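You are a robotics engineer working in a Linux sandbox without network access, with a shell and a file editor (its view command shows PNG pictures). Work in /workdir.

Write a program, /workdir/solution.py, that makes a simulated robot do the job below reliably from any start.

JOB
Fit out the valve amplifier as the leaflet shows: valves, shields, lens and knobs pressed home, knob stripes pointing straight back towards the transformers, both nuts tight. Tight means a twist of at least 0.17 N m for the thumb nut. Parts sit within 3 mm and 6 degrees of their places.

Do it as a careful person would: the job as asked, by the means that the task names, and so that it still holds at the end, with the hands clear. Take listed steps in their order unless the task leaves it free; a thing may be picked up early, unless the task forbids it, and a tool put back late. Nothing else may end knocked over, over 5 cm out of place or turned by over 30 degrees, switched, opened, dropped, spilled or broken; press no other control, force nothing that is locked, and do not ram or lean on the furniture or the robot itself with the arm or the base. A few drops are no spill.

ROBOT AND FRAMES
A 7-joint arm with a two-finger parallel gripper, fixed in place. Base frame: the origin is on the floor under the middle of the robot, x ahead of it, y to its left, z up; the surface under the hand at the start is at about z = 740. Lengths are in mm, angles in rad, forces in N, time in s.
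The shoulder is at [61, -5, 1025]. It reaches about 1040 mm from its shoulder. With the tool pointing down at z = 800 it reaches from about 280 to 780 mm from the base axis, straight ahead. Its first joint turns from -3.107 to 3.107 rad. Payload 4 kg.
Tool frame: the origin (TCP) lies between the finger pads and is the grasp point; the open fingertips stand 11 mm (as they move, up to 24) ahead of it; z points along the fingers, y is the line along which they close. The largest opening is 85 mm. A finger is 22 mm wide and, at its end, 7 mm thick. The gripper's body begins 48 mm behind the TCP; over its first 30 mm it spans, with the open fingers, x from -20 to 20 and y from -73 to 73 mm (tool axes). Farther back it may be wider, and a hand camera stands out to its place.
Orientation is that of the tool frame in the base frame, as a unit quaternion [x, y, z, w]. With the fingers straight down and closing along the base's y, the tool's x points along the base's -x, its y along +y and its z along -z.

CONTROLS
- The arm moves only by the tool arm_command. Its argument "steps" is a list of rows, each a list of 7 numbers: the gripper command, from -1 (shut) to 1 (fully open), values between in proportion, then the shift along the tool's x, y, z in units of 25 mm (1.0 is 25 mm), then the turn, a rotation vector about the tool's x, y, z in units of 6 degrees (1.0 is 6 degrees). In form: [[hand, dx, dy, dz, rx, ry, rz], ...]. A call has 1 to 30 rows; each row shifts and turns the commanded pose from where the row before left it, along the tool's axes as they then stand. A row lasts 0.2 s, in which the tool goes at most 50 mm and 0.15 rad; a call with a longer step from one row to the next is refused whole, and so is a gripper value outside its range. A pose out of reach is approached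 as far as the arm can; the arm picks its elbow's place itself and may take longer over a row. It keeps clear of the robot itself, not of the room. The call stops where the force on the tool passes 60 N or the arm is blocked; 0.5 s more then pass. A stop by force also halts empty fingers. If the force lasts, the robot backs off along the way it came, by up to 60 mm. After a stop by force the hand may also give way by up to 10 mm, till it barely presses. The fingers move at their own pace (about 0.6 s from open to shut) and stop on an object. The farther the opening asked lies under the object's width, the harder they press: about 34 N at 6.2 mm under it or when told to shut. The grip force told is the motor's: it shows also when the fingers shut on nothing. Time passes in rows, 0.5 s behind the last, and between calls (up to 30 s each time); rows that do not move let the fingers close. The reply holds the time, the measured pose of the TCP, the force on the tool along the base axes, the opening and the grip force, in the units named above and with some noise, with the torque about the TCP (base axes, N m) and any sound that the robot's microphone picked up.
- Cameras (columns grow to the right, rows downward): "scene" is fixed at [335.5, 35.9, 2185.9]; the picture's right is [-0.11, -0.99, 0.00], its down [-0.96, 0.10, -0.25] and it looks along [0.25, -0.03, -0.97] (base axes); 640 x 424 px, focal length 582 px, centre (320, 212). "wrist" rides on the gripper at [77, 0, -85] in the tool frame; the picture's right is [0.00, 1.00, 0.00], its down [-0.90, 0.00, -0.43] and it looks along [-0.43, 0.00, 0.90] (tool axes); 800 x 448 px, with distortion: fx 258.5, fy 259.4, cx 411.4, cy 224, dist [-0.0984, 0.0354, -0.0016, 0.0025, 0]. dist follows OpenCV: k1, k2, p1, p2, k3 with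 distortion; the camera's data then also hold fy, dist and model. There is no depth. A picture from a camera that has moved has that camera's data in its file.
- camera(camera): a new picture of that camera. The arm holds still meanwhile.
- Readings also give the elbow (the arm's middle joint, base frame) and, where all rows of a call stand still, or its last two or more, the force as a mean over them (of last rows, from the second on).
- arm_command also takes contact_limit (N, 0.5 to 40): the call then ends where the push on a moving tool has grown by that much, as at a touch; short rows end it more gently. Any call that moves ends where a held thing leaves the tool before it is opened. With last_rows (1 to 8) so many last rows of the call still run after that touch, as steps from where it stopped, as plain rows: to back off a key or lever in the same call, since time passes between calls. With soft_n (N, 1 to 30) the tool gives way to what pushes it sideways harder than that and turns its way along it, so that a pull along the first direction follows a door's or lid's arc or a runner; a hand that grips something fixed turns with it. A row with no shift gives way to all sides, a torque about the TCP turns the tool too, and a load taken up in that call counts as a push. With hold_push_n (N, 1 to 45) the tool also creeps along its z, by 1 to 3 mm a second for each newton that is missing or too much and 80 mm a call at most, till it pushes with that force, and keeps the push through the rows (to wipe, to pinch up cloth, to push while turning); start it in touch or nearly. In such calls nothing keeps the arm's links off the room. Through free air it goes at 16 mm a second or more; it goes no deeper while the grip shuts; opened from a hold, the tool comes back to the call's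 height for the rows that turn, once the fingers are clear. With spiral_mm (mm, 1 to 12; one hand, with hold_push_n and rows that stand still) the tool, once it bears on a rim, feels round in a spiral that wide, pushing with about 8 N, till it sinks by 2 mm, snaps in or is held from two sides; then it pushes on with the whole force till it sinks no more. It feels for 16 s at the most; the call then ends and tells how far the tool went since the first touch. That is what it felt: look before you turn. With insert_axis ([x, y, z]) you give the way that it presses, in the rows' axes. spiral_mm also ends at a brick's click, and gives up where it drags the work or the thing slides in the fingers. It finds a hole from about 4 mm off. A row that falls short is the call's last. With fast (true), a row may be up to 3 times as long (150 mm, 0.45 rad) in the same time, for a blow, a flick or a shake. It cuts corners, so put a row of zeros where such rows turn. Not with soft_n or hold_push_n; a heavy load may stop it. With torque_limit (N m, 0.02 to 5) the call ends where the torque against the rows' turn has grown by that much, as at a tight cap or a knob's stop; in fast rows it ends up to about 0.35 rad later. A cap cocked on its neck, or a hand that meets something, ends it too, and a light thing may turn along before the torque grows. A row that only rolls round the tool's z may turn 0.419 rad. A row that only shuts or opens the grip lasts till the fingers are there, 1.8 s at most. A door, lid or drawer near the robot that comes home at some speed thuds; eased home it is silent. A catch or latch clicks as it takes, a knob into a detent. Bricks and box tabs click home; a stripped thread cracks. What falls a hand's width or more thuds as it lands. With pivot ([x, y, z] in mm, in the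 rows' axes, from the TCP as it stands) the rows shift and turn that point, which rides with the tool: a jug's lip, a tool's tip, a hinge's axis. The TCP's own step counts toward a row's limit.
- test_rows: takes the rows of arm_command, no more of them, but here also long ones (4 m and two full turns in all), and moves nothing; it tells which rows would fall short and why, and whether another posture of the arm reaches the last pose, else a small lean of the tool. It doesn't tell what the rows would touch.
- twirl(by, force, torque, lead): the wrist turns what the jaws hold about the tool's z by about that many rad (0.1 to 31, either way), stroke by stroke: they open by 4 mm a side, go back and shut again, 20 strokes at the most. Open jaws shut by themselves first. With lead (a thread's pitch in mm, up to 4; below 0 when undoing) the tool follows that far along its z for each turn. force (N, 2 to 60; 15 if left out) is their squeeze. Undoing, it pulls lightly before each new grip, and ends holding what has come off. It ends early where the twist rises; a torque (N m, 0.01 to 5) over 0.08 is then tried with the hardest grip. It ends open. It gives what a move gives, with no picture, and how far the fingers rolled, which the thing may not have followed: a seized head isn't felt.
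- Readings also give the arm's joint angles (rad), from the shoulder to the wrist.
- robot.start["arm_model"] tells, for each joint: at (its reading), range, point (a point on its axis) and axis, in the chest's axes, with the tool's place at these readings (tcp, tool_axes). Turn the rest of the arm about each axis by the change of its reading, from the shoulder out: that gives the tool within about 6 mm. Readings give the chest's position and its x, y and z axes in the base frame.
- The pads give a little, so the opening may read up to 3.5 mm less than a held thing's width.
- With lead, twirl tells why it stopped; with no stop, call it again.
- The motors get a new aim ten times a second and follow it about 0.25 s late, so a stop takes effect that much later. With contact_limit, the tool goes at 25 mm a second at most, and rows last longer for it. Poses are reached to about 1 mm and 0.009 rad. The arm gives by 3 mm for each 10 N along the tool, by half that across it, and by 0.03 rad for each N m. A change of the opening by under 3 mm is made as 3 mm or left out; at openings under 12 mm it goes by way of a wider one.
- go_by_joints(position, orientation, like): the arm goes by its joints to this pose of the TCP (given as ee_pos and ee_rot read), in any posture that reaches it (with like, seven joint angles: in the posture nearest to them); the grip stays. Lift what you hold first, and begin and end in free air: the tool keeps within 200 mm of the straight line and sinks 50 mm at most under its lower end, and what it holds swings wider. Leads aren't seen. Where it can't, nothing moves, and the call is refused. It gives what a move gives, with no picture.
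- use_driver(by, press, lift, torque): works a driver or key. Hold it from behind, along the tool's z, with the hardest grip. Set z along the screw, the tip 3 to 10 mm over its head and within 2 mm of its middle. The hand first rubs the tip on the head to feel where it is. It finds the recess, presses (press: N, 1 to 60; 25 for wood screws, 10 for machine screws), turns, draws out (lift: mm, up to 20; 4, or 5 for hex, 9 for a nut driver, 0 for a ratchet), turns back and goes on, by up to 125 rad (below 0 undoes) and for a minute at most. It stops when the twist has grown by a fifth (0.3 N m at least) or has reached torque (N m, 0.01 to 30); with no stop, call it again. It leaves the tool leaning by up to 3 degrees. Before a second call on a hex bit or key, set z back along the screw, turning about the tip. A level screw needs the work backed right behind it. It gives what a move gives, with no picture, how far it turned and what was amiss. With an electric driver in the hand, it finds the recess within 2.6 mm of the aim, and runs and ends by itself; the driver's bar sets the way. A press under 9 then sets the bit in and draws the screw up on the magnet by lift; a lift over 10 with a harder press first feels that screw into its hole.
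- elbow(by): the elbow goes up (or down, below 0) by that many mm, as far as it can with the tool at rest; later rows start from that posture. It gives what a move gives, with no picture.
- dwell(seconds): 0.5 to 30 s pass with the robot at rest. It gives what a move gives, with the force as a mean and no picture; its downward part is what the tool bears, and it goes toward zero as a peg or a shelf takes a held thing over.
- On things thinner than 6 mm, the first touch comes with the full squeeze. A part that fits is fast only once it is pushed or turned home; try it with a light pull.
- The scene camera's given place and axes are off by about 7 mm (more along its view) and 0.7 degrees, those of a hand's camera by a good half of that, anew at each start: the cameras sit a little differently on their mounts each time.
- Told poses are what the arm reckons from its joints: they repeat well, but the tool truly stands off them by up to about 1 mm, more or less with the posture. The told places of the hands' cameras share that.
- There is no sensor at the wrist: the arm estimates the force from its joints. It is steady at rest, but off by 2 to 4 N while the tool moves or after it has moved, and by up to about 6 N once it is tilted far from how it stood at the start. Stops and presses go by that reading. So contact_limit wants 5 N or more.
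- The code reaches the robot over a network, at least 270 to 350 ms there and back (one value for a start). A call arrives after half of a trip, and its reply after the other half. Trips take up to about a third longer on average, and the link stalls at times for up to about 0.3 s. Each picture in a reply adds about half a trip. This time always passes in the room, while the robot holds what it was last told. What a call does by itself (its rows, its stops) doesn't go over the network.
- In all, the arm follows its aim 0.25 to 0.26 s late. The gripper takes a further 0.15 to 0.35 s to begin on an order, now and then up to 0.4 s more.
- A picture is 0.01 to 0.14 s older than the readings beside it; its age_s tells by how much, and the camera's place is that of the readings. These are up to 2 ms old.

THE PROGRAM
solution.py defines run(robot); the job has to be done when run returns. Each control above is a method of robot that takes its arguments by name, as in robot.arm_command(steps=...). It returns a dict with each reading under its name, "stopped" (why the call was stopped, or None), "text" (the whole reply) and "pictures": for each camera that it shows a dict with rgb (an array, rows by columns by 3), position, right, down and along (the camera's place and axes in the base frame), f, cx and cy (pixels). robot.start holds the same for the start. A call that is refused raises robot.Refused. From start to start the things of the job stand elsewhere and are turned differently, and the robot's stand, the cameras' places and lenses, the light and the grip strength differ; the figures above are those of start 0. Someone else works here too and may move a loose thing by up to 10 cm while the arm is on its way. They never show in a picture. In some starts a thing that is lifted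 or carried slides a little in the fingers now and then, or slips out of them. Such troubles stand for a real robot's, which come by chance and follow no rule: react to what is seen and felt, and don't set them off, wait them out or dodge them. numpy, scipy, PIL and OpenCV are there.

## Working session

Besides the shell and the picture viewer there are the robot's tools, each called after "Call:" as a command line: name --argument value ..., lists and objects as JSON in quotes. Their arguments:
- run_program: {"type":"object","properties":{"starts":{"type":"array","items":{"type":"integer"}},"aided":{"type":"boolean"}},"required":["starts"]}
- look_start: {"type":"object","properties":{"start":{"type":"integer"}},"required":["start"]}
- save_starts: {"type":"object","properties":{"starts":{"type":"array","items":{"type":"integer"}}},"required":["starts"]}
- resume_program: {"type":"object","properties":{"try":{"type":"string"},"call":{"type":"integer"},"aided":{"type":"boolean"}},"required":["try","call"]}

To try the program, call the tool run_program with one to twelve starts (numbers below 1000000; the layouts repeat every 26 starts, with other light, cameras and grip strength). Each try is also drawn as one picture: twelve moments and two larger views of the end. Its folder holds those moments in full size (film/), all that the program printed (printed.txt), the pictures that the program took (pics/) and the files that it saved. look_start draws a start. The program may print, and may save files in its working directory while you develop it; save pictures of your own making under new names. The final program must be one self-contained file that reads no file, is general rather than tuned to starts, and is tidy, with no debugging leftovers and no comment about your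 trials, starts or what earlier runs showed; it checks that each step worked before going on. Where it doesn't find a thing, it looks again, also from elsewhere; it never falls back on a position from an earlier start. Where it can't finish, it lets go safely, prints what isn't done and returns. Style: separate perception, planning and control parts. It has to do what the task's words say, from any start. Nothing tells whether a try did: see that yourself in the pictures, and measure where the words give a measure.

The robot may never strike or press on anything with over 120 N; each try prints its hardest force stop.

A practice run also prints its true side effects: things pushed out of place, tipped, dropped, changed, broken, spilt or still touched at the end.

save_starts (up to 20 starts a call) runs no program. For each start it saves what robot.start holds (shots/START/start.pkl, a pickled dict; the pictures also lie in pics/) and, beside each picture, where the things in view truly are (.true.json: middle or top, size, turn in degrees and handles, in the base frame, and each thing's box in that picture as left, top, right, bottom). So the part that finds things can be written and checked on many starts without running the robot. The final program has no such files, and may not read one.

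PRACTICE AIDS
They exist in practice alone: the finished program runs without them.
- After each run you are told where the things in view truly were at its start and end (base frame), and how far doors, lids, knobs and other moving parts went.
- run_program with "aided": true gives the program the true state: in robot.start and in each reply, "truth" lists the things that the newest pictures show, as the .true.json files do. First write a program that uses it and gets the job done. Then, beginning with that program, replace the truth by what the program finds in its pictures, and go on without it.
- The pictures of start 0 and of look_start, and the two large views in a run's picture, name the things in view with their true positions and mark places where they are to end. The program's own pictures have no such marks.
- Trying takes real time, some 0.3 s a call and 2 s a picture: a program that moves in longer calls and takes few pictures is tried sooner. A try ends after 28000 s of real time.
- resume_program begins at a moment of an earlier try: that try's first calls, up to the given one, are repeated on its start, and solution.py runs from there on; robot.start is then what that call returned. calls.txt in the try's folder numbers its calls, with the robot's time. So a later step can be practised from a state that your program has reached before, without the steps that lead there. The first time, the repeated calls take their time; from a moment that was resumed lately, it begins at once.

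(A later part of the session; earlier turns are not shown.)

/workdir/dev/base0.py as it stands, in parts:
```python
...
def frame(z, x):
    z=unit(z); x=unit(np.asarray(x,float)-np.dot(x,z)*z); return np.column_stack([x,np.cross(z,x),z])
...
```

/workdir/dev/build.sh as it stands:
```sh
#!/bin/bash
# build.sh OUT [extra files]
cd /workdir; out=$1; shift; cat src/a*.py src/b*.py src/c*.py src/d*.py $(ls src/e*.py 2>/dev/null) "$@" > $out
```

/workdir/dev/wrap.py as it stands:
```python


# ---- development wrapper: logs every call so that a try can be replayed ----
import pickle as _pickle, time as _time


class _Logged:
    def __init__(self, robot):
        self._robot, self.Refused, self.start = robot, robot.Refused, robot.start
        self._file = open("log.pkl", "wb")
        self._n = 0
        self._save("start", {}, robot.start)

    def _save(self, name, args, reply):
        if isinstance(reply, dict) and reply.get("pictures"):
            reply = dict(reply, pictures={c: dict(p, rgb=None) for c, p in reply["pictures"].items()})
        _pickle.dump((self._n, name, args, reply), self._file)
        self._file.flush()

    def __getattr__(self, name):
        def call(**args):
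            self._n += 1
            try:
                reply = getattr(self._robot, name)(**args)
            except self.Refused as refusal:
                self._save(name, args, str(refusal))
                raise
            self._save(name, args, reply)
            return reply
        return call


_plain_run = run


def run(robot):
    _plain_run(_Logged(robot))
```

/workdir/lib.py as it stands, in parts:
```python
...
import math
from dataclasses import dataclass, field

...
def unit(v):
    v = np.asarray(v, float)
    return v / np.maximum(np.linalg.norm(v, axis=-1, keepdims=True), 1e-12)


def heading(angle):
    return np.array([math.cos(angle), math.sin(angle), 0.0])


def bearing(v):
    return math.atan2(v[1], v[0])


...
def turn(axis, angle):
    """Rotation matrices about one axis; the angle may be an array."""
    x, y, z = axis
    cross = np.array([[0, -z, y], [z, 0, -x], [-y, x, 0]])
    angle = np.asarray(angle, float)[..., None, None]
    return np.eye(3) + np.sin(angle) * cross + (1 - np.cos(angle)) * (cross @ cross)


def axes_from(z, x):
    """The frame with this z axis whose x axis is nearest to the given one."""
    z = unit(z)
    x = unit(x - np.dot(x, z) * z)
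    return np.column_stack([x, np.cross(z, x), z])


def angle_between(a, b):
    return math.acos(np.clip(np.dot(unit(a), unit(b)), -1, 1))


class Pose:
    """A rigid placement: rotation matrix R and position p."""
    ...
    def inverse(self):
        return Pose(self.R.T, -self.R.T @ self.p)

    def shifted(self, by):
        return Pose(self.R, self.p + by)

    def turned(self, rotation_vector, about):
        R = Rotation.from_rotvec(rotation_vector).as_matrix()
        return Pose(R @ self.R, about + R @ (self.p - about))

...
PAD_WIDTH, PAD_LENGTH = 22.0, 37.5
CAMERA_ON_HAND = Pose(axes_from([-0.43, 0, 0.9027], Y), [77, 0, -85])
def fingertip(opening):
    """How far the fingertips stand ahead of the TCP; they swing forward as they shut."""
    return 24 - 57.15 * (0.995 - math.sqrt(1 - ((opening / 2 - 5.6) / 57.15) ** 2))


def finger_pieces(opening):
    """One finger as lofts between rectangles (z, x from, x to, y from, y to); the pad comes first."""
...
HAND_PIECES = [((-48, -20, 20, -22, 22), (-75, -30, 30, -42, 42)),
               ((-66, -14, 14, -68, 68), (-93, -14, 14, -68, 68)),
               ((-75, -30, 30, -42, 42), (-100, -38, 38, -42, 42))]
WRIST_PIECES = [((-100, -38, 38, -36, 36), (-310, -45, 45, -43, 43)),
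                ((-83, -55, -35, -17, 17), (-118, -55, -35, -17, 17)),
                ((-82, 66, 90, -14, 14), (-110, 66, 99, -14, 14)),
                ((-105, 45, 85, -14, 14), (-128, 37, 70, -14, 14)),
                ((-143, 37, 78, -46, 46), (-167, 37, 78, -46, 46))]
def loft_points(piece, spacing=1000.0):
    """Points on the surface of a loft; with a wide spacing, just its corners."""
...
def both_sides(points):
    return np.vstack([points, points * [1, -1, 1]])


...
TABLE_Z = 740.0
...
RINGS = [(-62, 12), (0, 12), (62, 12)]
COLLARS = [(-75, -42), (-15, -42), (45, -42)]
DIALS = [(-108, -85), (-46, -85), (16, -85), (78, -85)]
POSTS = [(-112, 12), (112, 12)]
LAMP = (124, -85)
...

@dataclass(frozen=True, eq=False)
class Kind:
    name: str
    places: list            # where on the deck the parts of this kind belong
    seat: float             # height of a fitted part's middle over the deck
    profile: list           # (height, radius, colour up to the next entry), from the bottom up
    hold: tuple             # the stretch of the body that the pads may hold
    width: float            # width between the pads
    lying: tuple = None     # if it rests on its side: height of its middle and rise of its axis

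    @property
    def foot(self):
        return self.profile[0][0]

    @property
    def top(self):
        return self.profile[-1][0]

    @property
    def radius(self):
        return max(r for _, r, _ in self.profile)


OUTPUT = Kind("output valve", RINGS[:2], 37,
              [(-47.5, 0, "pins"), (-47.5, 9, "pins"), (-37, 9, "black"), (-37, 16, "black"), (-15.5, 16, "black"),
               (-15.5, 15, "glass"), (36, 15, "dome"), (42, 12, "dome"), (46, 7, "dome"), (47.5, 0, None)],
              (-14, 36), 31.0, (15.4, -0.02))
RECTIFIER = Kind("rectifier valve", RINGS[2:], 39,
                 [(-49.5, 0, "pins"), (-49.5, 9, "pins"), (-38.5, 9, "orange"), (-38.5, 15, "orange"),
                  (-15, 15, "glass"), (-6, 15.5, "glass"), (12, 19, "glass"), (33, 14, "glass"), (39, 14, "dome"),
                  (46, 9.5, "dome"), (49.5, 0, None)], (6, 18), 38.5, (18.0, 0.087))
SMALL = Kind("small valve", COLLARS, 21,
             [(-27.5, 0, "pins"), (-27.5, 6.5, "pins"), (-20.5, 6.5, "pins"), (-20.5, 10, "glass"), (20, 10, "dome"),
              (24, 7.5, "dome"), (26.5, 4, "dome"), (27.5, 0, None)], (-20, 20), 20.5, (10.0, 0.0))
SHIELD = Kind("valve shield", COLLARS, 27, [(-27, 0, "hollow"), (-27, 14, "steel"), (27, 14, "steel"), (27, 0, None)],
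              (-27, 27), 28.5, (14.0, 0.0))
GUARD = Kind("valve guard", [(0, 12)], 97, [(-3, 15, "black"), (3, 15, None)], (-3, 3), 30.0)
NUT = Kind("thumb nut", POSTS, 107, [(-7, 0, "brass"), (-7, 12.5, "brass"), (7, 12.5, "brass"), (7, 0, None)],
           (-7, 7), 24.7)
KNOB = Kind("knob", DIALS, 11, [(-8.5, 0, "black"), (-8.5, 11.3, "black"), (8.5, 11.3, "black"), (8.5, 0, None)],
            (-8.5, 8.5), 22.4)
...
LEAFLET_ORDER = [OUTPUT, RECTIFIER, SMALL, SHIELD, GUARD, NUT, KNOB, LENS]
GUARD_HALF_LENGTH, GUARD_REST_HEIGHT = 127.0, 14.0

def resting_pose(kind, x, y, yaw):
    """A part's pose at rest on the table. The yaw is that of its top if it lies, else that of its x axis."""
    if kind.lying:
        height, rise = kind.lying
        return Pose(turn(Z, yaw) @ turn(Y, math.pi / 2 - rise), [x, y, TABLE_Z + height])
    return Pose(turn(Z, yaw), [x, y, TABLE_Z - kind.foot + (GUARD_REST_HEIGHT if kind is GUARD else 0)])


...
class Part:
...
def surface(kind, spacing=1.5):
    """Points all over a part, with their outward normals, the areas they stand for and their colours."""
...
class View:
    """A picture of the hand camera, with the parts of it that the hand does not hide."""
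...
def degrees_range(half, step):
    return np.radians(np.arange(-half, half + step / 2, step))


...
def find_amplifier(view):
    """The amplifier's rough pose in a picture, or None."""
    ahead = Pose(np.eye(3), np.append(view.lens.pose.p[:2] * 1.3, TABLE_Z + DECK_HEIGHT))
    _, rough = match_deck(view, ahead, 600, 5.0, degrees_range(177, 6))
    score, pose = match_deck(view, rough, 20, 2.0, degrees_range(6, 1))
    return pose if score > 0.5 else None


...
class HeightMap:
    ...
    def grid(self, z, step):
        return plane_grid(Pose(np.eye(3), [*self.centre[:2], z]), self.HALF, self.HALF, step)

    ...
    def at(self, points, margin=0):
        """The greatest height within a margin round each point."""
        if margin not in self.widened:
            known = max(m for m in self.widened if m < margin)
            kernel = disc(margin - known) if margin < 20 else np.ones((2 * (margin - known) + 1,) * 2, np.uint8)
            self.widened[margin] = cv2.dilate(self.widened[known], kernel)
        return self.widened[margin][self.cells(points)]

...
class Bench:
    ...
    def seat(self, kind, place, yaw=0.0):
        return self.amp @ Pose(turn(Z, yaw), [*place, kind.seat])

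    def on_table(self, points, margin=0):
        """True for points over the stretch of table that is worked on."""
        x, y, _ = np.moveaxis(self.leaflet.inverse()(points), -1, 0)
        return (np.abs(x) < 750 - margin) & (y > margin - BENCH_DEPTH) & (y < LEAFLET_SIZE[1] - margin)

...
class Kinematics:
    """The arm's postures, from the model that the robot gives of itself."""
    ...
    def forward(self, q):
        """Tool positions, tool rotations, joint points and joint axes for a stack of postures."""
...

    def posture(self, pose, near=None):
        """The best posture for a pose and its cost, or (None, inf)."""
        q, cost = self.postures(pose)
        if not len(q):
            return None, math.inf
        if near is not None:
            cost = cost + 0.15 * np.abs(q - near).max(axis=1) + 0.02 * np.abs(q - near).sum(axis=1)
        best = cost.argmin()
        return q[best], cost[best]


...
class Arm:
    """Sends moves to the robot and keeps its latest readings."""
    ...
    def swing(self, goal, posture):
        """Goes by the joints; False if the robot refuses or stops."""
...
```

```bash
cd /workdir; cat > src/c2_plan.py <<'E'


# ---- Room for the hand ----

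TRAVEL_Z = 1000.0       # the TCP's height on the way between things
EASY_REACH = 712.0      # from the shoulder to the wrist, with some bend left in the elbow
LIFT = 30.0             # a hold is entered and left in a straight line over at least this far


@functools.cache
def hand_points(opening):
    """Points on the fingertips, and on the rest of the hand."""
    pieces = finger_pieces(opening)
    return (both_sides(np.vstack([loft_points(piece, 3.7) for piece in pieces[:2]])).astype(np.float32),
            np.vstack([both_sides(loft_points(piece, 10)) for piece in pieces[2:]]
                      + [loft_points(piece, 13) for piece in HAND_PIECES + WRIST_PIECES]).astype(np.float32))


def stays_over(room, poses, points, margin, gap):
    """For each pose, whether these points stay a gap over all that is within a margin."""
    R, p = (np.array(values, np.float32) for values in zip(*((pose.R, pose.p) for pose in poses)))
    points = points @ R.transpose(0, 2, 1) + p[:, None]
    return np.all(points[..., 2] >= room.at(points, margin) + gap, axis=1)


def hand_is_clear(room, poses, opening, roomy=False):
    tips, rest = hand_points(round(opening))
    return (stays_over(room, poses, tips, 5 if roomy else 2, 1.4)
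            & stays_over(room, poses, rest, 14 if roomy else 8, 9 if roomy else 4))


def way_out(tool):
    """The steepest way up along which the pads slide off what they held."""
    return unit(Z - tool.R[2, 1] * tool.R[:, 1])


def between(a, b, share):
    rotation = Rotation.from_matrix(b.R @ a.R.T).as_rotvec()
    return a.turned(rotation * share, a.p).shifted((b.p - a.p) * share)


# ---- Ways to hold a part ----


@dataclass(eq=False)
class Hold:
    """Where the tool takes hold of a part or lets it go."""

    tool: Pose
    width: float
    opening: float
    cost: float
    posture: np.ndarray = None
    way: list = None        # the poses that lead from it up to the travelling height


def closing_lines(part):
    """Directions in which the fingers may close on a part, each with the width between the pads."""
    spine = part.pose.R[:, 0] if part.kind is GUARD else part.pose.axis
    level = unit(np.cross(Z, spine)) if abs(spine[2]) < 0.99 else part.pose.R[:, 1]
    lines = [(line, part.kind.width) for line in turn(spine, degrees_range(84, 7)) @ level if abs(line[2]) < 0.6]
    if part.kind in (SMALL, SHIELD) and abs(spine[2]) < 0.2:
        lines.append((spine, part.kind.top - part.kind.foot))
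    return lines


def grip_options(part):
    """Holds that have a part well between the pads, whatever may stand in their way, the best first."""
    kind, holds = part.kind, []
    spine = part.pose.R[:, 0] if kind is GUARD else part.pose.axis
    stretch = np.arange(kind.hold[0], kind.hold[1] + 0.1)
    for line, width in closing_lines(part):
        endwise = abs(line @ spine) > 0.9
        down = unit(line * line[2] - Z)
        pad = both_sides(loft_points(finger_pieces(width + 8)[0]))
        pad[:, 2] += fingertip(width) - fingertip(width + 8)
        for side, pitch in itertools.product((1, -1), degrees_range(67.5, 7.5)):
            ahead = math.cos(pitch) * down + math.sin(pitch) * np.cross(line, down)
            R = np.column_stack([np.cross(side * line, ahead), side * line, ahead])
            anchors, depths = (v.ravel() for v in np.meshgrid([0] if endwise else kind.anchors, (4.5, 8, 13, 19)))
            shallow = part.pose.p + np.outer(anchors, spine) - fingertip(width) * ahead
            depths = np.minimum(depths, (shallow[:, 2] + (pad @ R[2]).min() - TABLE_Z - 2.0) / -ahead[2])
            p = shallow + np.outer(depths, ahead)
            x, _, z = np.moveaxis((part.pose.p + np.outer(stretch, spine) - p[:, None]) @ R, -1, 0)
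            inside = np.minimum(PAD_WIDTH / 2 - np.abs(x), PAD_LENGTH / 2 - np.abs(z - fingertip(width) + PAD_LENGTH / 2))
            touching = inside > 0
            length, firm = np.minimum(touching.sum(axis=1), 22 if endwise else 99), inside.max(axis=1)
            lever = np.abs(touching @ stretch) / np.maximum(touching.sum(axis=1), 1)
            costs = (25 / np.maximum(length, 1) + 5 / np.maximum(firm, 0.1) + lever / (0.8 * stretch.ptp() + 10)
                     + 12 * line[2] ** 2 + 0.5 * pitch ** 2 + 3 * endwise)
            best = [i for i in np.argsort(costs) if length[i] >= 7 and firm[i] >= 2.5]
            for i in {(anchors[i], round(depths[i])): i for i in best}.values():
                holds.append(Hold(Pose(R, p[i]), width, width + 14, costs[i]))
    return sorted(holds, key=lambda hold: hold.cost)


def suits_fitting(part, hold):
    """The added cost of a hold for pressing a part home, or inf if the fingers would be in the way."""
    tool = part.pose.inverse() @ hold.tool
    slant = angle_between(tool.axis, -Z)
    lowest = tool(both_sides(loft_points(finger_pieces(hold.width)[0])))[:, 2].min()
    if slant > (0.7 if part.kind is NUT else 1.25) or lowest < part.kind.sunk + 1.5:
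        return math.inf
    return 1.2 * slant ** 2


class Planner:
    """Chooses holds and ways for the hand."""

    def __init__(self, kin):
        self.kin = kin

    def pulled_in(self, pose):
        """A pose moved towards the robot as far as is needed for easy reach."""
        wrist = pose.p - self.kin.hand * pose.axis - self.kin.shoulder
        excess = np.linalg.norm(wrist[:2]) - math.sqrt(EASY_REACH ** 2 - wrist[2] ** 2)
        return pose.shifted(-unit(wrist * [1, 1, 0]) * max(excess, 0))

    def strain(self, tool, rise):
        """A cost for working near the end of the reach, or inf if the tool cannot even rise so far."""
        stretch = self.kin.stretch(tool.p + np.outer([0, rise], way_out(tool)), tool.axis)
        if stretch.max() > self.kin.reach - 1 or stretch.min() < 300:
            return math.inf
        return max(stretch.max() - 700, 0) / 25

    def forearm_is_clear(self, room, postures):
        joints = self.kin.forward(postures)[2]
        points = joints[:, 5, None] + np.linspace(0, 1, 8)[:, None] * (joints[:, 3] - joints[:, 5])[:, None]
        return bool(np.all(points[..., 2] - 55 > room.at(points, 40)))

    def usable(self, holds, room, rise, near):
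        """Those of the holds that the arm reaches and that have room, with their openings, postures and full costs."""
        holds = [(hold, self.strain(hold.tool, rise)) for hold in holds]
        holds = [replace(hold, cost=hold.cost + strain) for hold, strain in holds if strain < math.inf]
        for width, group in itertools.groupby(holds, key=lambda hold: hold.width):
            group = list(group)
            group = list(itertools.compress(group, hand_is_clear(room, [hold.tool for hold in group], width)))
            for spare, roomy, cost in ((14, True, 0), (10, False, 0.6), (6, False, 1.5)):
                if not group:
                    break
                clear = np.all([hand_is_clear(room, [hold.tool.shifted(way_out(hold.tool) * back) for hold in group],
                                              width + spare, roomy) for back in (0, 12)], axis=0)
                for hold in itertools.compress(group, clear):
                    posture, effort = self.kin.posture(hold.tool, near)
                    if posture is not None:
                        yield replace(hold, opening=width + spare, posture=posture, cost=hold.cost + cost + effort)
                group = list(itertools.compress(group, ~clear))

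    def add_way(self, hold, room, rise, load):
        """Finds the way from a hold up to the travelling height; load is the held part in the tool frame."""
        low = hold.tool.shifted(way_out(hold.tool) * rise)
        highest = [up for up in np.arange(0, TRAVEL_Z - low.p[2], 10)
                   if up == 0 or self.kin.stretch(low.p + up * Z, low.axis) < EASY_REACH + 10][-1]
        knee = low.shifted(highest * Z)
        top = self.pulled_in(knee.shifted(max(TRAVEL_Z - knee.p[2], 0) * Z))
        poses = [between(a, b, share) for a, b in ((low, knee), (knee, top)) for share in np.linspace(0, 1, 12)]
        hold.way = [low, knee, top]
        return (self.kin.posture(top)[0] is not None and self.forearm_is_clear(room, hold.posture)
                and hand_is_clear(room, poses, hold.opening).all()
                and stays_over(room, poses[13:], load.pose(surface(load.kind, 4.0)[0]), 2, 1).all())

    def grips(self, part, room, near, extra=lambda hold: 0.0):
        """Usable holds of a part, roughly from the best on; extra adds to their costs."""
        options = [replace(hold, cost=hold.cost + extra(hold)) for hold in grip_options(part)
                   if self.strain(hold.tool, LIFT) < math.inf and palm_is_clear(part, hold)]
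        options = sorted((hold for hold in options if hold.cost < math.inf), key=lambda hold: hold.cost)
        for first in range(0, len(options), 150):
            batch = sorted(options[first:first + 150], key=lambda hold: hold.width)
            yield from sorted(self.usable(batch, room, LIFT, near), key=lambda hold: hold.cost)

    def releases(self, load, width, targets, room, rise, near):
        """Usable holds that have a load at one of the target poses, the best first."""
        holds = [Hold(target @ load.pose.inverse(), width, width, 0.0) for target in targets]
        return sorted(self.usable(holds, room, rise, near), key=lambda hold: hold.cost)

    def pair(self, part, grips, targets, room, goal_room, rise, tries=40):
        """The cheapest grip and release that take a part to one of the poses that targets gives for its load."""
        pairs = []
        for count, grip in enumerate(grips):
            best = min((cost for cost, *_ in pairs), default=math.inf)
            if count > 12 * tries or len(pairs) > 3 * tries or (count > 10 and grip.cost > best):
                break
            load = Part(part.kind, grip.tool.inverse() @ part.pose)
            for release in self.releases(load, grip.width, targets(load), goal_room, rise, grip.posture)[:3]:
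                pairs.append((grip.cost + release.cost, grip, release, load))
        for _, grip, release, load in sorted(pairs, key=lambda pair: pair[0]):
            if self.add_way(grip, room, LIFT, load) and self.add_way(release, goal_room, rise, load):
                return grip, release
        return None

    def fitting(self, bench, part, place, near):
        """A grip and a release that take a part straight to its place, or None."""
        room = bench.room(without=[part, bench.fitted.get((SMALL, place))])
        grips = self.grips(part, room, near, lambda hold: suits_fitting(part, hold))
        seats = [bench.seat(part.kind, place, yaw) for yaw in part.kind.yaws]
        return self.pair(part, grips, lambda load: seats, room, room, part.kind.rise)

    def free_spots(self, bench, room, count):
        """Spots in easy reach with the most bare table round them."""
        points = room.grid(TABLE_Z, 10.0)
        bare = (room.at(points, 8) < TABLE_Z + 1) & bench.on_table(points, 10)
        space = cv2.distanceTransform(bare.astype(np.uint8), cv2.DIST_L2, 5) * 10
        distance = np.linalg.norm((points - self.kin.shoulder)[..., :2], axis=-1)
        merit = np.minimum(space, 110) - 0.3 * np.abs(distance - 480) - 0.02 * np.linalg.norm(points - bench.amp.p, axis=-1)
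        for _ in range(count):
            spot = points.reshape(-1, 3)[merit.argmax()]
            merit[np.linalg.norm(points - spot, axis=-1) < 120] = -np.inf
            yield spot

    def fetching(self, bench, part, near):
        """A grip and a release that lay a part down where it is easy to take, or None."""
        room = bench.room(without=[part])
        spots = list(self.free_spots(bench, room, 2))

        def targets(load):
            ahead = load.pose.R[2]
            spin = Pose(turn(Z, -bearing(ahead) if part.kind.lying else 0), np.zeros(3))
            inward = [bearing(self.kin.shoulder - spot) for spot in spots]
            return [resting_pose(part.kind, *spot[:2], yaw + offset).shifted(Z) @ spin
                    for spot, yaw in zip(spots, inward)
                    for offset in (degrees_range(90, 30) if part.kind.lying else degrees_range(165, 30))]

        return self.pair(part, self.grips(part, room, near), targets, room, room, LIFT, tries=10)

    def route(self, start, goal, room, opening, load=None, splits=2):
        """Postures to swing through from one posture to another, or None."""
        postures = np.linspace(start, goal, 17)
        p, R, _, _ = self.kin.forward(postures)
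        poses = [Pose(*pose) for pose in zip(R, p)][1:-1]
        strays = np.linalg.norm(p - np.linspace(p[0], p[-1], len(p)), axis=1).max()
        if (strays < 150 and p[:, 2].min() > min(p[0, 2], p[-1, 2]) - 35 and np.hypot(*p[:, :2].T).min() > 250
                and all(stays_over(room, poses, points, 14, 12).all() for points in hand_points(round(opening)))
                and (not load or stays_over(room, poses, load.pose(surface(load.kind, 4.0)[0]), 14, 12).all())
                and self.forearm_is_clear(room, postures[1:-1])):
            return [goal]
        middle = (p[0] + p[-1]) / 2
        outward = unit(middle * [1, 1, 0])
        for radius, height in ((max(np.linalg.norm(middle[:2]) - 60, 450), middle[2] + 50), (470, 1120)) if splits else ():
            via, _ = self.kin.posture(self.pulled_in(Pose(R[8], outward * radius + height * Z)), postures[8], 5.0)
            if via is not None:
                legs = [self.route(a, b, room, opening, load, splits - 1) for a, b in ((start, via), (via, goal))]
                if all(legs):
                    return legs[0] + legs[1]
        return None


def palm_is_clear(part, hold):
    x, _, z = (hold.tool.inverse() @ part.pose)(surface(part.kind, 6.0)[0]).T
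    return not np.any((np.abs(x) < 34) & (z < -42))
E
python3 - <<'E'
import re
p='/workdir/src/a3_parts.py'; s=open(p).read()
i=s.index('@dataclass(frozen=True'); j=s.index('GUARD_HALF_LENGTH, GUARD_REST')
s=s[:i]+'''@dataclass(frozen=True, eq=False)
class Kind:
    name: str
    places: list            # where on the deck the parts of this kind belong
    seat: float             # height of a fitted part's middle over the deck
    profile: list           # (height, radius, colour up to the next entry), from the bottom up
    width: float            # between the pads
    hold: tuple             # the stretch of the body that the pads may touch
    anchors: tuple          # points of that stretch to aim the fingers at
    sunk: float             # when it is fitted, there is no room for fingers below this height
    lying: tuple = None     # if it rests on its side: height of its middle and rise of its axis
    engage: float = 12.0    # how far over its seat it may first touch
    push: float = 24.0      # the force that takes it home
    yaws: tuple = tuple(np.radians(np.arange(0, 360, 15)))      # how it may be turned when fitted

    @property
    def foot(self):
        return self.profile[0][0]

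    @property
    def top(self):
        return self.profile[-1][0]

    @property
    def radius(self):
        return max(r for _, r, _ in self.profile)

    @property
    def rise(self):
        return self.engage + 10


OUTPUT = Kind("output valve", RINGS[:2], 37,
              [(-47.5, 0, "pins"), (-47.5, 9, "pins"), (-37, 9, "black"), (-37, 16, "black"), (-15.5, 16, "black"),
               (-15.5, 15, "glass"), (36, 15, "dome"), (42, 12, "dome"), (46, 7, "dome"), (47.5, 0, None)],
              31.0, hold=(-14, 36), anchors=(-4, 4, 12, 20, 28), sunk=-30, lying=(15.4, -0.02), push=28)
RECTIFIER = Kind("rectifier valve", RINGS[2:], 39,
                 [(-49.5, 0, "pins"), (-49.5, 9, "pins"), (-38.5, 9, "orange"), (-38.5, 15, "orange"),
                  (-15, 15, "glass"), (-6, 15.5, "glass"), (12, 19, "glass"), (33, 14, "glass"), (39, 14, "dome"),
                  (46, 9.5, "dome"), (49.5, 0, None)],
                 38.5, hold=(5, 19), anchors=(8, 12, 16), sunk=-30, lying=(18.0, 0.087), push=28)
SMALL = Kind("small valve", COLLARS, 21,
             [(-27.5, 0, "pins"), (-27.5, 6.5, "pins"), (-20.5, 6.5, "pins"), (-20.5, 10, "glass"), (20, 10, "dome"),
              (24, 7.5, "dome"), (26.5, 4, "dome"), (27.5, 0, None)],
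             20.5, hold=(-20, 20), anchors=(-8, 0, 4, 8, 12), sunk=-7, lying=(10.0, 0.0))
SHIELD = Kind("valve shield", COLLARS, 27, [(-27, 0, "hollow"), (-27, 14, "steel"), (27, 14, "steel"), (27, 0, None)],
              28.5, hold=(-27, 27), anchors=(-12, -4, 4, 10, 16), sunk=-13, lying=(14.0, 0.0), engage=49)
GUARD = Kind("valve guard", [(0, 12)], 97, [(-3, 15, "black"), (3, 15, None)],
             30.0, hold=(-100, 100), anchors=(-88, -45, -31, -14, 0, 14, 31, 45, 88), sunk=-20, engage=16, push=8,
             yaws=(0, math.pi))
NUT = Kind("thumb nut", POSTS, 107, [(-7, 0, "brass"), (-7, 12.5, "brass"), (7, 12.5, "brass"), (7, 0, None)],
           24.7, hold=(-7, 7), anchors=(-4, 0, 4), sunk=-7, push=8)
KNOB = Kind("knob", DIALS, 11, [(-8.5, 0, "black"), (-8.5, 11.3, "black"), (8.5, 11.3, "black"), (8.5, 0, None)],
            22.4, hold=(-8.5, 8.5), anchors=(-4, 0, 4), sunk=-9, yaws=(math.pi / 2,))
LENS = Kind("lamp lens", [LAMP], 10, [(-8, 0, "red"), (-8, 8.5, "red"), (2, 8.5, "red"), (6, 6, "red"), (8, 0, None)],
            16.5, hold=(-8, 3), anchors=(-5, -2, 1), sunk=-8)
LEAFLET_ORDER = [OUTPUT, RECTIFIER, SMALL, SHIELD, GUARD, NUT, KNOB, LENS]
'''+s[j:]
open(p,'w').write(s)
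p='/workdir/src/a1_base.py'; s=open(p).read().replace('dataclass, field','dataclass, field, replace'); open(p,'w').write(s)
p='/workdir/src/c1_kin.py'; s=open(p).read()
s=s.replace('def posture(self, pose, near=None):','def posture(self, pose, near=None, keenness=1.0):').replace('cost = cost + 0.15 * np.abs(q - near).max(axis=1) + 0.02 * np.abs(q - near).sum(axis=1)','cost = cost + keenness * (0.15 * np.abs(q - near).max(axis=1) + 0.02 * np.abs(q - near).sum(axis=1))')
open(p,'w').write(s)
p='/workdir/src/c2_plan.py'; s=open(p).read().replace('stretch.ptp()','np.ptp(stretch)'); open(p,'w').write(s)
E
cat > dev/rec2.py <<'E'
def view_pose(eye,look,up):
    R=axes_from(look,np.cross(look,up)); return Pose(R,eye)@CAMERA_ON_HAND.inverse()
def run(robot):
    arm=Arm(robot); kin=Kinematics(robot.start)
    def go(pose):
        q,c=kin.posture(pose,arm.joints)
        if q is None: print('no posture',pose.p.round()); return
        ok=arm.swing(pose,q)
        if not ok or np.abs(arm.joints-q).max()>0.3: print('swing',ok,q.round(2),arm.joints.round(2))
        return robot.camera(camera='wrist')
    h=heading(math.radians(-15))
    r=go(view_pose(h*460+Z*1230,h*0.22-Z,h))
    amp=find_amplifier(View(r['pictures']['wrist'],85,np.zeros(6)))
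    c=amp.p; b=bearing(c); far=min(720,np.linalg.norm(c[:2])+130)
    for d,pitch,dist in ((-100,25,270),(-50,10,260),(50,-10,260),(120,20,260)):
        up=heading(b+math.radians(d)); look=unit(-Z+heading(b)*math.tan(math.radians(abs(pitch))))
        pose=view_pose(c-heading(b)*20-up*50-look*dist,look,up); pose.p[2]=max(pose.p[2],950); go(pose)
    for rad,tilt,bs in ((430,-0.05,(-36,0,36)),(570,0,(45,15,-15,-45)),(far,0.2,(-42,-21,0,21,42))):
        for d in bs:
            h=heading(b+math.radians(d)); go(view_pose(h*rad+Z*1080,h*tilt-Z,h))
E
dev/build.sh solution.py dev/rec2.py dev/wrap.py; dev/build.sh lib.py; python3 -c "import lib"
```

```text
(no output)
```

Call:
run_program --starts '[12,13,14,15,16,17,18]' --aided true

```text
start 12: the program ran to its end; ended at 76 s after 34 calls; force stops 0; side effects: none; picture: runs/016_start12/film.png
truly, at the start (base frame, mm): valve amplifier middle [470.0, -484.0, 821.0], turned -135.0 degrees; valve guard middle [288.0, -810.0, 757.0], turned -118.0 degrees; small valve middle [772.0, -120.0, 750.0], turned -98.0 degrees; small valve middle [827.0, -221.0, 750.0], turned 130.0 degrees; output valve middle [433.0, -92.0, 755.0], turned 151.0 degrees; output valve middle [366.0, -190.0, 755.0], turned 111.0 degrees; rectifier valve middle [691.0, -376.0, 758.0], turned 106.0 degrees; valve shield middle [836.0, -378.0, 754.0], turned 79.0 degrees; valve shield middle [444.0, -248.0, 754.0], turned -49.0 degrees; valve shield middle [403.0, -306.0, 754.0], turned -93.0 degrees; amplifier knob middle [298.0, -304.0, 748.0], turned 74.0 degrees; amplifier knob middle [243.0, -448.0, 748.0], turned -170.0 degrees; amplifier knob middle [215.0, -561.0, 748.0], turned 50.0 degrees; amplifier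 knob middle [131.0, -752.0, 748.0], turned -155.0 degrees; lamp lens middle [142.0, -649.0, 748.0], turned 147.0 degrees; thumb nut middle [290.0, -391.0, 747.0], turned -24.0 degrees
truly, at the end (base frame, mm): valve amplifier middle [470.0, -484.0, 821.0], turned -135.0 degrees; valve guard middle [288.0, -810.0, 757.0], turned -118.0 degrees; small valve middle [633.0, -123.0, 750.0], turned -52.0 degrees; small valve middle [772.0, -120.0, 750.0], turned -98.0 degrees; small valve middle [827.0, -221.0, 750.0], turned 130.0 degrees; output valve middle [433.0, -92.0, 755.0], turned 151.0 degrees; output valve middle [366.0, -190.0, 755.0], turned 111.0 degrees; rectifier valve middle [691.0, -376.0, 758.0], turned 106.0 degrees; valve shield middle [836.0, -378.0, 754.0], turned 79.0 degrees; valve shield middle [444.0, -248.0, 754.0], turned -49.0 degrees; valve shield middle [403.0, -306.0, 754.0], turned -93.0 degrees; amplifier knob middle [298.0, -304.0, 748.0], turned 74.0 degrees; amplifier knob middle [243.0, -448.0, 748.0], turned -170.0 degrees; amplifier knob middle [215.0, -561.0, 748.0], turned 50.0 degrees; amplifier knob middle [131.0, -752.0, 748.0], turned -155.0 degrees; lamp lens middle [142.0, -649.0, 748.0], turned 147.0 degrees

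start 13: the program ran to its end; ended at 76 s after 34 calls; force stops 0; side effects: none; picture: runs/016_start13/film.png
truly, at the start (base frame, mm): valve amplifier middle [499.0, -55.0, 821.0], turned 177.0 degrees; valve guard middle [693.0, -358.0, 757.0], turned -120.0 degrees; small valve middle [507.0, 102.0, 750.0], turned 3.0 degrees; small valve middle [707.0, 309.0, 750.0], turned -150.0 degrees; small valve middle [558.0, 116.0, 750.0], turned 19.0 degrees; output valve middle [465.0, 439.0, 755.0], turned -101.0 degrees; output valve middle [436.0, 199.0, 755.0], turned 14.0 degrees; rectifier valve middle [487.0, 201.0, 758.0], turned -173.0 degrees; valve shield middle [718.0, 495.0, 754.0], turned 180.0 degrees; valve shield middle [786.0, 382.0, 754.0], turned -25.0 degrees; valve shield middle [447.0, 344.0, 754.0], turned -180.0 degrees; amplifier knob middle [435.0, -233.0, 748.0], turned 87.0 degrees; amplifier knob middle [533.0, -279.0, 748.0], turned -151.0 degrees; amplifier knob middle [565.0, -211.0, 748.0], turned -61.0 degrees; amplifier knob middle [545.0, -412.0, 748.0], turned 4.0 degrees; lamp lens middle [515.0, -467.0, 748.0], turned -84.0 degrees
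truly, at the end (base frame, mm): valve amplifier middle [499.0, -55.0, 821.0], turned 177.0 degrees; valve guard middle [693.0, -358.0, 757.0], turned -120.0 degrees; small valve middle [507.0, 102.0, 750.0], turned 3.0 degrees; small valve middle [707.0, 309.0, 750.0], turned -150.0 degrees; small valve middle [558.0, 116.0, 750.0], turned 19.0 degrees; output valve middle [465.0, 439.0, 755.0], turned -101.0 degrees; output valve middle [436.0, 199.0, 755.0], turned 14.0 degrees; rectifier valve middle [487.0, 201.0, 758.0], turned -173.0 degrees; valve shield middle [718.0, 495.0, 754.0], turned 180.0 degrees; valve shield middle [786.0, 382.0, 754.0], turned -25.0 degrees; valve shield middle [447.0, 344.0, 754.0], turned -180.0 degrees; amplifier knob middle [435.0, -233.0, 748.0], turned 87.0 degrees; amplifier knob middle [533.0, -279.0, 748.0], turned -151.0 degrees; amplifier knob middle [565.0, -211.0, 748.0], turned -61.0 degrees; amplifier knob middle [545.0, -412.0, 748.0], turned 4.0 degrees; lamp lens middle [515.0, -467.0, 748.0], turned -84.0 degrees

start 14: the program ran to its end; ended at 73 s after 34 calls; force stops 0; side effects: none; picture: runs/016_start14/film.png
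truly, at the start (base frame, mm): valve amplifier middle [675.0, -10.0, 821.0], turned -90.0 degrees; valve guard middle [736.0, -338.0, 757.0], turned -107.0 degrees; small valve middle [593.0, 443.0, 750.0], turned -28.0 degrees; small valve middle [527.0, 348.0, 750.0], turned -165.0 degrees; small valve middle [824.0, 280.0, 750.0], turned -77.0 degrees; output valve middle [782.0, 210.0, 755.0], turned 116.0 degrees; output valve middle [479.0, 45.0, 755.0], turned -129.0 degrees; rectifier valve middle [419.0, 227.0, 758.0], turned 117.0 degrees; valve shield middle [777.0, 331.0, 754.0], turned 178.0 degrees; valve shield middle [713.0, 309.0, 754.0], turned 139.0 degrees; valve shield middle [484.0, 330.0, 754.0], turned 148.0 degrees; amplifier knob middle [521.0, -230.0, 748.0], turned 74.0 degrees; amplifier knob middle [626.0, -310.0, 748.0], turned 136.0 degrees; amplifier knob middle [559.0, -276.0, 748.0], turned -96.0 degrees; amplifier knob middle [645.0, -471.0, 748.0], turned 39.0 degrees; lamp lens middle [465.0, -396.0, 748.0], turned 0.0 degrees
truly, at the end (base frame, mm): valve amplifier middle [675.0, -10.0, 821.0], turned -90.0 degrees; valve guard middle [736.0, -338.0, 757.0], turned -107.0 degrees; small valve middle [593.0, 443.0, 750.0], turned -28.0 degrees; small valve middle [527.0, 348.0, 750.0], turned -165.0 degrees; small valve middle [824.0, 280.0, 750.0], turned -77.0 degrees; output valve middle [782.0, 210.0, 755.0], turned 116.0 degrees; output valve middle [479.0, 45.0, 755.0], turned -129.0 degrees; rectifier valve middle [419.0, 227.0, 758.0], turned 117.0 degrees; valve shield middle [777.0, 331.0, 754.0], turned 178.0 degrees; valve shield middle [713.0, 309.0, 754.0], turned 139.0 degrees; valve shield middle [484.0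, 330.0, 754.0], turned 148.0 degrees; amplifier knob middle [521.0, -230.0, 748.0], turned 74.0 degrees; amplifier knob middle [626.0, -310.0, 748.0], turned 136.0 degrees; amplifier knob middle [559.0, -276.0, 748.0], turned -96.0 degrees; amplifier knob middle [645.0, -471.0, 748.0], turned 39.0 degrees; lamp lens middle [465.0, -396.0, 748.0], turned 0.0 degrees

start 15: the program ran to its end; ended at 74 s after 34 calls; force stops 0; side effects: none; picture: runs/016_start15/film.png
truly, at the start (base frame, mm): valve amplifier middle [675.0, -160.0, 821.0], turned -90.0 degrees; valve guard middle [711.0, -492.0, 757.0], turned -94.0 degrees; small valve middle [482.0, -204.0, 750.0], turned -84.0 degrees; small valve middle [695.0, 269.0, 750.0], turned 149.0 degrees; small valve middle [624.0, 265.0, 750.0], turned -61.0 degrees; output valve middle [461.0, 88.0, 755.0], turned 86.0 degrees; output valve middle [461.0, -142.0, 755.0], turned 25.0 degrees; rectifier valve middle [789.0, 84.0, 758.0], turned 5.0 degrees; valve shield middle [510.0, 181.0, 754.0], turned 121.0 degrees; valve shield middle [723.0, 124.0, 754.0], turned -23.0 degrees; valve shield middle [857.0, 179.0, 754.0], turned -47.0 degrees; amplifier knob middle [512.0, -388.0, 748.0], turned -59.0 degrees; amplifier knob middle [528.0, -339.0, 748.0], turned -138.0 degrees; amplifier knob middle [590.0, -448.0, 748.0], turned -42.0 degrees; amplifier knob middle [620.0, -543.0, 748.0], turned -119.0 degrees; lamp lens middle [795.0, -575.0, 748.0], turned 130.0 degrees
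truly, at the end (base frame, mm): valve amplifier middle [675.0, -160.0, 821.0], turned -90.0 degrees; valve guard middle [711.0, -492.0, 757.0], turned -94.0 degrees; small valve middle [482.0, -204.0, 750.0], turned -84.0 degrees; small valve middle [695.0, 269.0, 750.0], turned 149.0 degrees; small valve middle [624.0, 265.0, 750.0], turned -61.0 degrees; output valve middle [461.0, 88.0, 755.0], turned 86.0 degrees; output valve middle [461.0, -142.0, 755.0], turned 25.0 degrees; rectifier valve middle [789.0, 84.0, 758.0], turned 5.0 degrees; valve shield middle [510.0, 181.0, 754.0], turned 121.0 degrees; valve shield middle [723.0, 124.0, 754.0], turned -23.0 degrees; valve shield middle [857.0, 179.0, 754.0], turned -47.0 degrees; amplifier knob middle [512.0, -388.0, 748.0], turned -59.0 degrees; amplifier knob middle [528.0, -339.0, 748.0], turned -138.0 degrees; amplifier knob middle [590.0, -448.0, 748.0], turned -42.0 degrees; amplifier knob middle [620.0, -543.0, 748.0], turned -119.0 degrees; lamp lens middle [795.0, -575.0, 748.0], turned 130.0 degrees

start 16: the program ran to its end; ended at 77 s after 34 calls; force stops 0; side effects: none; picture: runs/016_start16/film.png
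truly, at the start (base frame, mm): valve amplifier middle [625.0, -360.0, 821.0], turned -90.0 degrees; valve guard middle [695.0, -689.0, 757.0], turned -116.0 degrees; small valve middle [674.0, -118.0, 750.0], turned -67.0 degrees; small valve middle [763.0, -110.0, 750.0], turned 127.0 degrees; small valve middle [638.0, 123.0, 750.0], turned 166.0 degrees; output valve middle [581.0, 96.0, 755.0], turned -106.0 degrees; output valve middle [440.0, -389.0, 755.0], turned 76.0 degrees; rectifier valve middle [716.0, 103.0, 758.0], turned -84.0 degrees; valve shield middle [738.0, 26.0, 754.0], turned 76.0 degrees; valve shield middle [400.0, -15.0, 754.0], turned 32.0 degrees; valve shield middle [459.0, -226.0, 754.0], turned -74.0 degrees; amplifier knob middle [561.0, -569.0, 748.0], turned 134.0 degrees; amplifier knob middle [485.0, -560.0, 748.0], turned -129.0 degrees; amplifier knob middle [469.0, -668.0, 748.0], turned -109.0 degrees; amplifier knob middle [404.0, -758.0, 748.0], turned 93.0 degrees; lamp lens middle [565.0, -700.0, 748.0], turned -137.0 degrees
truly, at the end (base frame, mm): valve amplifier middle [625.0, -360.0, 821.0], turned -90.0 degrees; valve guard middle [695.0, -689.0, 757.0], turned -116.0 degrees; small valve middle [674.0, -118.0, 750.0], turned -67.0 degrees; small valve middle [763.0, -110.0, 750.0], turned 127.0 degrees; small valve middle [638.0, 123.0, 750.0], turned 166.0 degrees; output valve middle [581.0, 96.0, 755.0], turned -106.0 degrees; output valve middle [440.0, -389.0, 755.0], turned 76.0 degrees; rectifier valve middle [716.0, 103.0, 758.0], turned -84.0 degrees; valve shield middle [738.0, 26.0, 754.0], turned 76.0 degrees; valve shield middle [400.0, -15.0, 754.0], turned 32.0 degrees; valve shield middle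 [459.0, -226.0, 754.0], turned -74.0 degrees; amplifier knob middle [561.0, -569.0, 748.0], turned 134.0 degrees; amplifier knob middle [485.0, -560.0, 748.0], turned -129.0 degrees; amplifier knob middle [469.0, -668.0, 748.0], turned -109.0 degrees; lamp lens middle [565.0, -700.0, 748.0], turned -137.0 degrees; tallest diffuser block middle [715.0, 245.0, 800.0], turned -94.0 degrees

start 17: the program ran to its end; ended at 66 s after 34 calls; force stops 0; side effects: none; picture: runs/016_start17/film.png
truly, at the start (base frame, mm): valve amplifier middle [675.0, -110.0, 821.0], turned -90.0 degrees; valve guard middle [718.0, -422.0, 757.0], turned -86.0 degrees; small valve middle [504.0, -46.0, 750.0], turned 45.0 degrees; small valve middle [712.0, 127.0, 750.0], turned 139.0 degrees; small valve middle [519.0, 309.0, 750.0], turned 149.0 degrees; output valve middle [781.0, 124.0, 755.0], turned 67.0 degrees; output valve middle [521.0, 36.0, 755.0], turned 134.0 degrees; rectifier valve middle [514.0, 206.0, 761.0], turned -95.0 degrees; valve shield middle [796.0, 250.0, 754.0], turned -54.0 degrees; valve shield middle [765.0, 179.0, 754.0], turned 113.0 degrees; valve shield middle [874.0, 215.0, 754.0], turned 177.0 degrees; amplifier knob middle [579.0, -319.0, 748.0], turned -70.0 degrees; amplifier knob middle [568.0, -379.0, 748.0], turned 50.0 degrees; amplifier knob middle [644.0, -429.0, 748.0], turned -82.0 degrees; amplifier knob middle [564.0, -503.0, 748.0], turned -8.0 degrees; lamp lens middle [592.0, -448.0, 748.0], turned -135.0 degrees
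truly, at the end (base frame, mm): valve amplifier middle [675.0, -110.0, 821.0], turned -90.0 degrees; valve guard middle [718.0, -422.0, 757.0], turned -86.0 degrees; small valve middle [504.0, -46.0, 750.0], turned 45.0 degrees; small valve middle [712.0, 127.0, 750.0], turned 139.0 degrees; small valve middle [519.0, 309.0, 750.0], turned 149.0 degrees; output valve middle [781.0, 124.0, 755.0], turned 67.0 degrees; output valve middle [521.0, 36.0, 755.0], turned 134.0 degrees; rectifier valve middle [514.0, 206.0, 761.0], turned -95.0 degrees; valve shield middle [796.0, 250.0, 754.0], turned -54.0 degrees; valve shield middle [765.0, 179.0, 754.0], turned 113.0 degrees; valve shield middle [874.0, 215.0, 754.0], turned 177.0 degrees; amplifier knob middle [579.0, -319.0, 748.0], turned -70.0 degrees; amplifier knob middle [568.0, -379.0, 748.0], turned 50.0 degrees; amplifier knob middle [644.0, -429.0, 748.0], turned -82.0 degrees; amplifier knob middle [564.0, -503.0, 748.0], turned -8.0 degrees; lamp lens middle [592.0, -448.0, 748.0], turned -135.0 degrees
swing False [-0.59 -0.25 -0.18  2.05 -0.2   0.69  0.25] [-0.51  0.44 -1.12  1.57  0.4   1.38  2.49]
swing False [ 1.68  0.34 -0.    1.8   0.12  0.56 -0.24] [ 1.52  0.04 -0.08  2.17  0.18  0.56 -0.36]

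start 18: the program ran to its end; ended at 65 s after 34 calls; force stops 0; side effects: none; picture: runs/016_start18/film.png
truly, at the start (base frame, mm): valve amplifier middle [625.0, -160.0, 821.0], turned -90.0 degrees; valve guard middle [682.0, -478.0, 757.0], turned -85.0 degrees; small valve middle [460.0, 112.0, 750.0], turned -77.0 degrees; small valve middle [479.0, -171.0, 750.0], turned -25.0 degrees; small valve middle [521.0, 276.0, 750.0], turned 17.0 degrees; output valve middle [418.0, -63.0, 755.0], turned 167.0 degrees; output valve middle [686.0, 323.0, 755.0], turned -97.0 degrees; rectifier valve middle [670.0, 187.0, 758.0], turned 60.0 degrees; valve shield middle [715.0, 245.0, 754.0], turned -14.0 degrees; valve shield middle [855.0, 120.0, 754.0], turned -166.0 degrees; valve shield middle [774.0, 88.0, 754.0], turned -27.0 degrees; amplifier knob middle [532.0, -364.0, 748.0], turned -31.0 degrees; amplifier knob middle [405.0, -338.0, 748.0], turned -154.0 degrees; amplifier knob middle [485.0, -531.0, 748.0], turned -103.0 degrees; amplifier knob middle [568.0, -515.0, 748.0], turned 155.0 degrees; lamp lens middle [551.0, -596.0, 748.0], turned 148.0 degrees
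truly, at the end (base frame, mm): valve amplifier middle [625.0, -160.0, 821.0], turned -90.0 degrees; valve guard middle [682.0, -478.0, 757.0], turned -85.0 degrees; small valve middle [460.0, 112.0, 750.0], turned -77.0 degrees; small valve middle [479.0, -171.0, 750.0], turned -25.0 degrees; small valve middle [521.0, 276.0, 750.0], turned 17.0 degrees; output valve middle [418.0, -63.0, 755.0], turned 167.0 degrees; output valve middle [686.0, 323.0, 755.0], turned -97.0 degrees; rectifier valve middle [670.0, 187.0, 758.0], turned 60.0 degrees; valve shield middle [715.0, 245.0, 754.0], turned -14.0 degrees; valve shield middle [855.0, 120.0, 754.0], turned -166.0 degrees; valve shield middle [774.0, 88.0, 754.0], turned -27.0 degrees; amplifier knob middle [532.0, -364.0, 748.0], turned -31.0 degrees; amplifier knob middle [405.0, -338.0, 748.0], turned -154.0 degrees; amplifier knob middle [485.0, -531.0, 748.0], turned -103.0 degrees; amplifier knob middle [568.0, -515.0, 748.0], turned 155.0 degrees; lamp lens middle [551.0, -596.0, 748.0], turned 148.0 degrees
swing False [-0.59 -0.25 -0.18  2.05 -0.2   0.69  0.25] [-0.52  0.29 -1.04  1.48  0.25  1.51  2.63]
```

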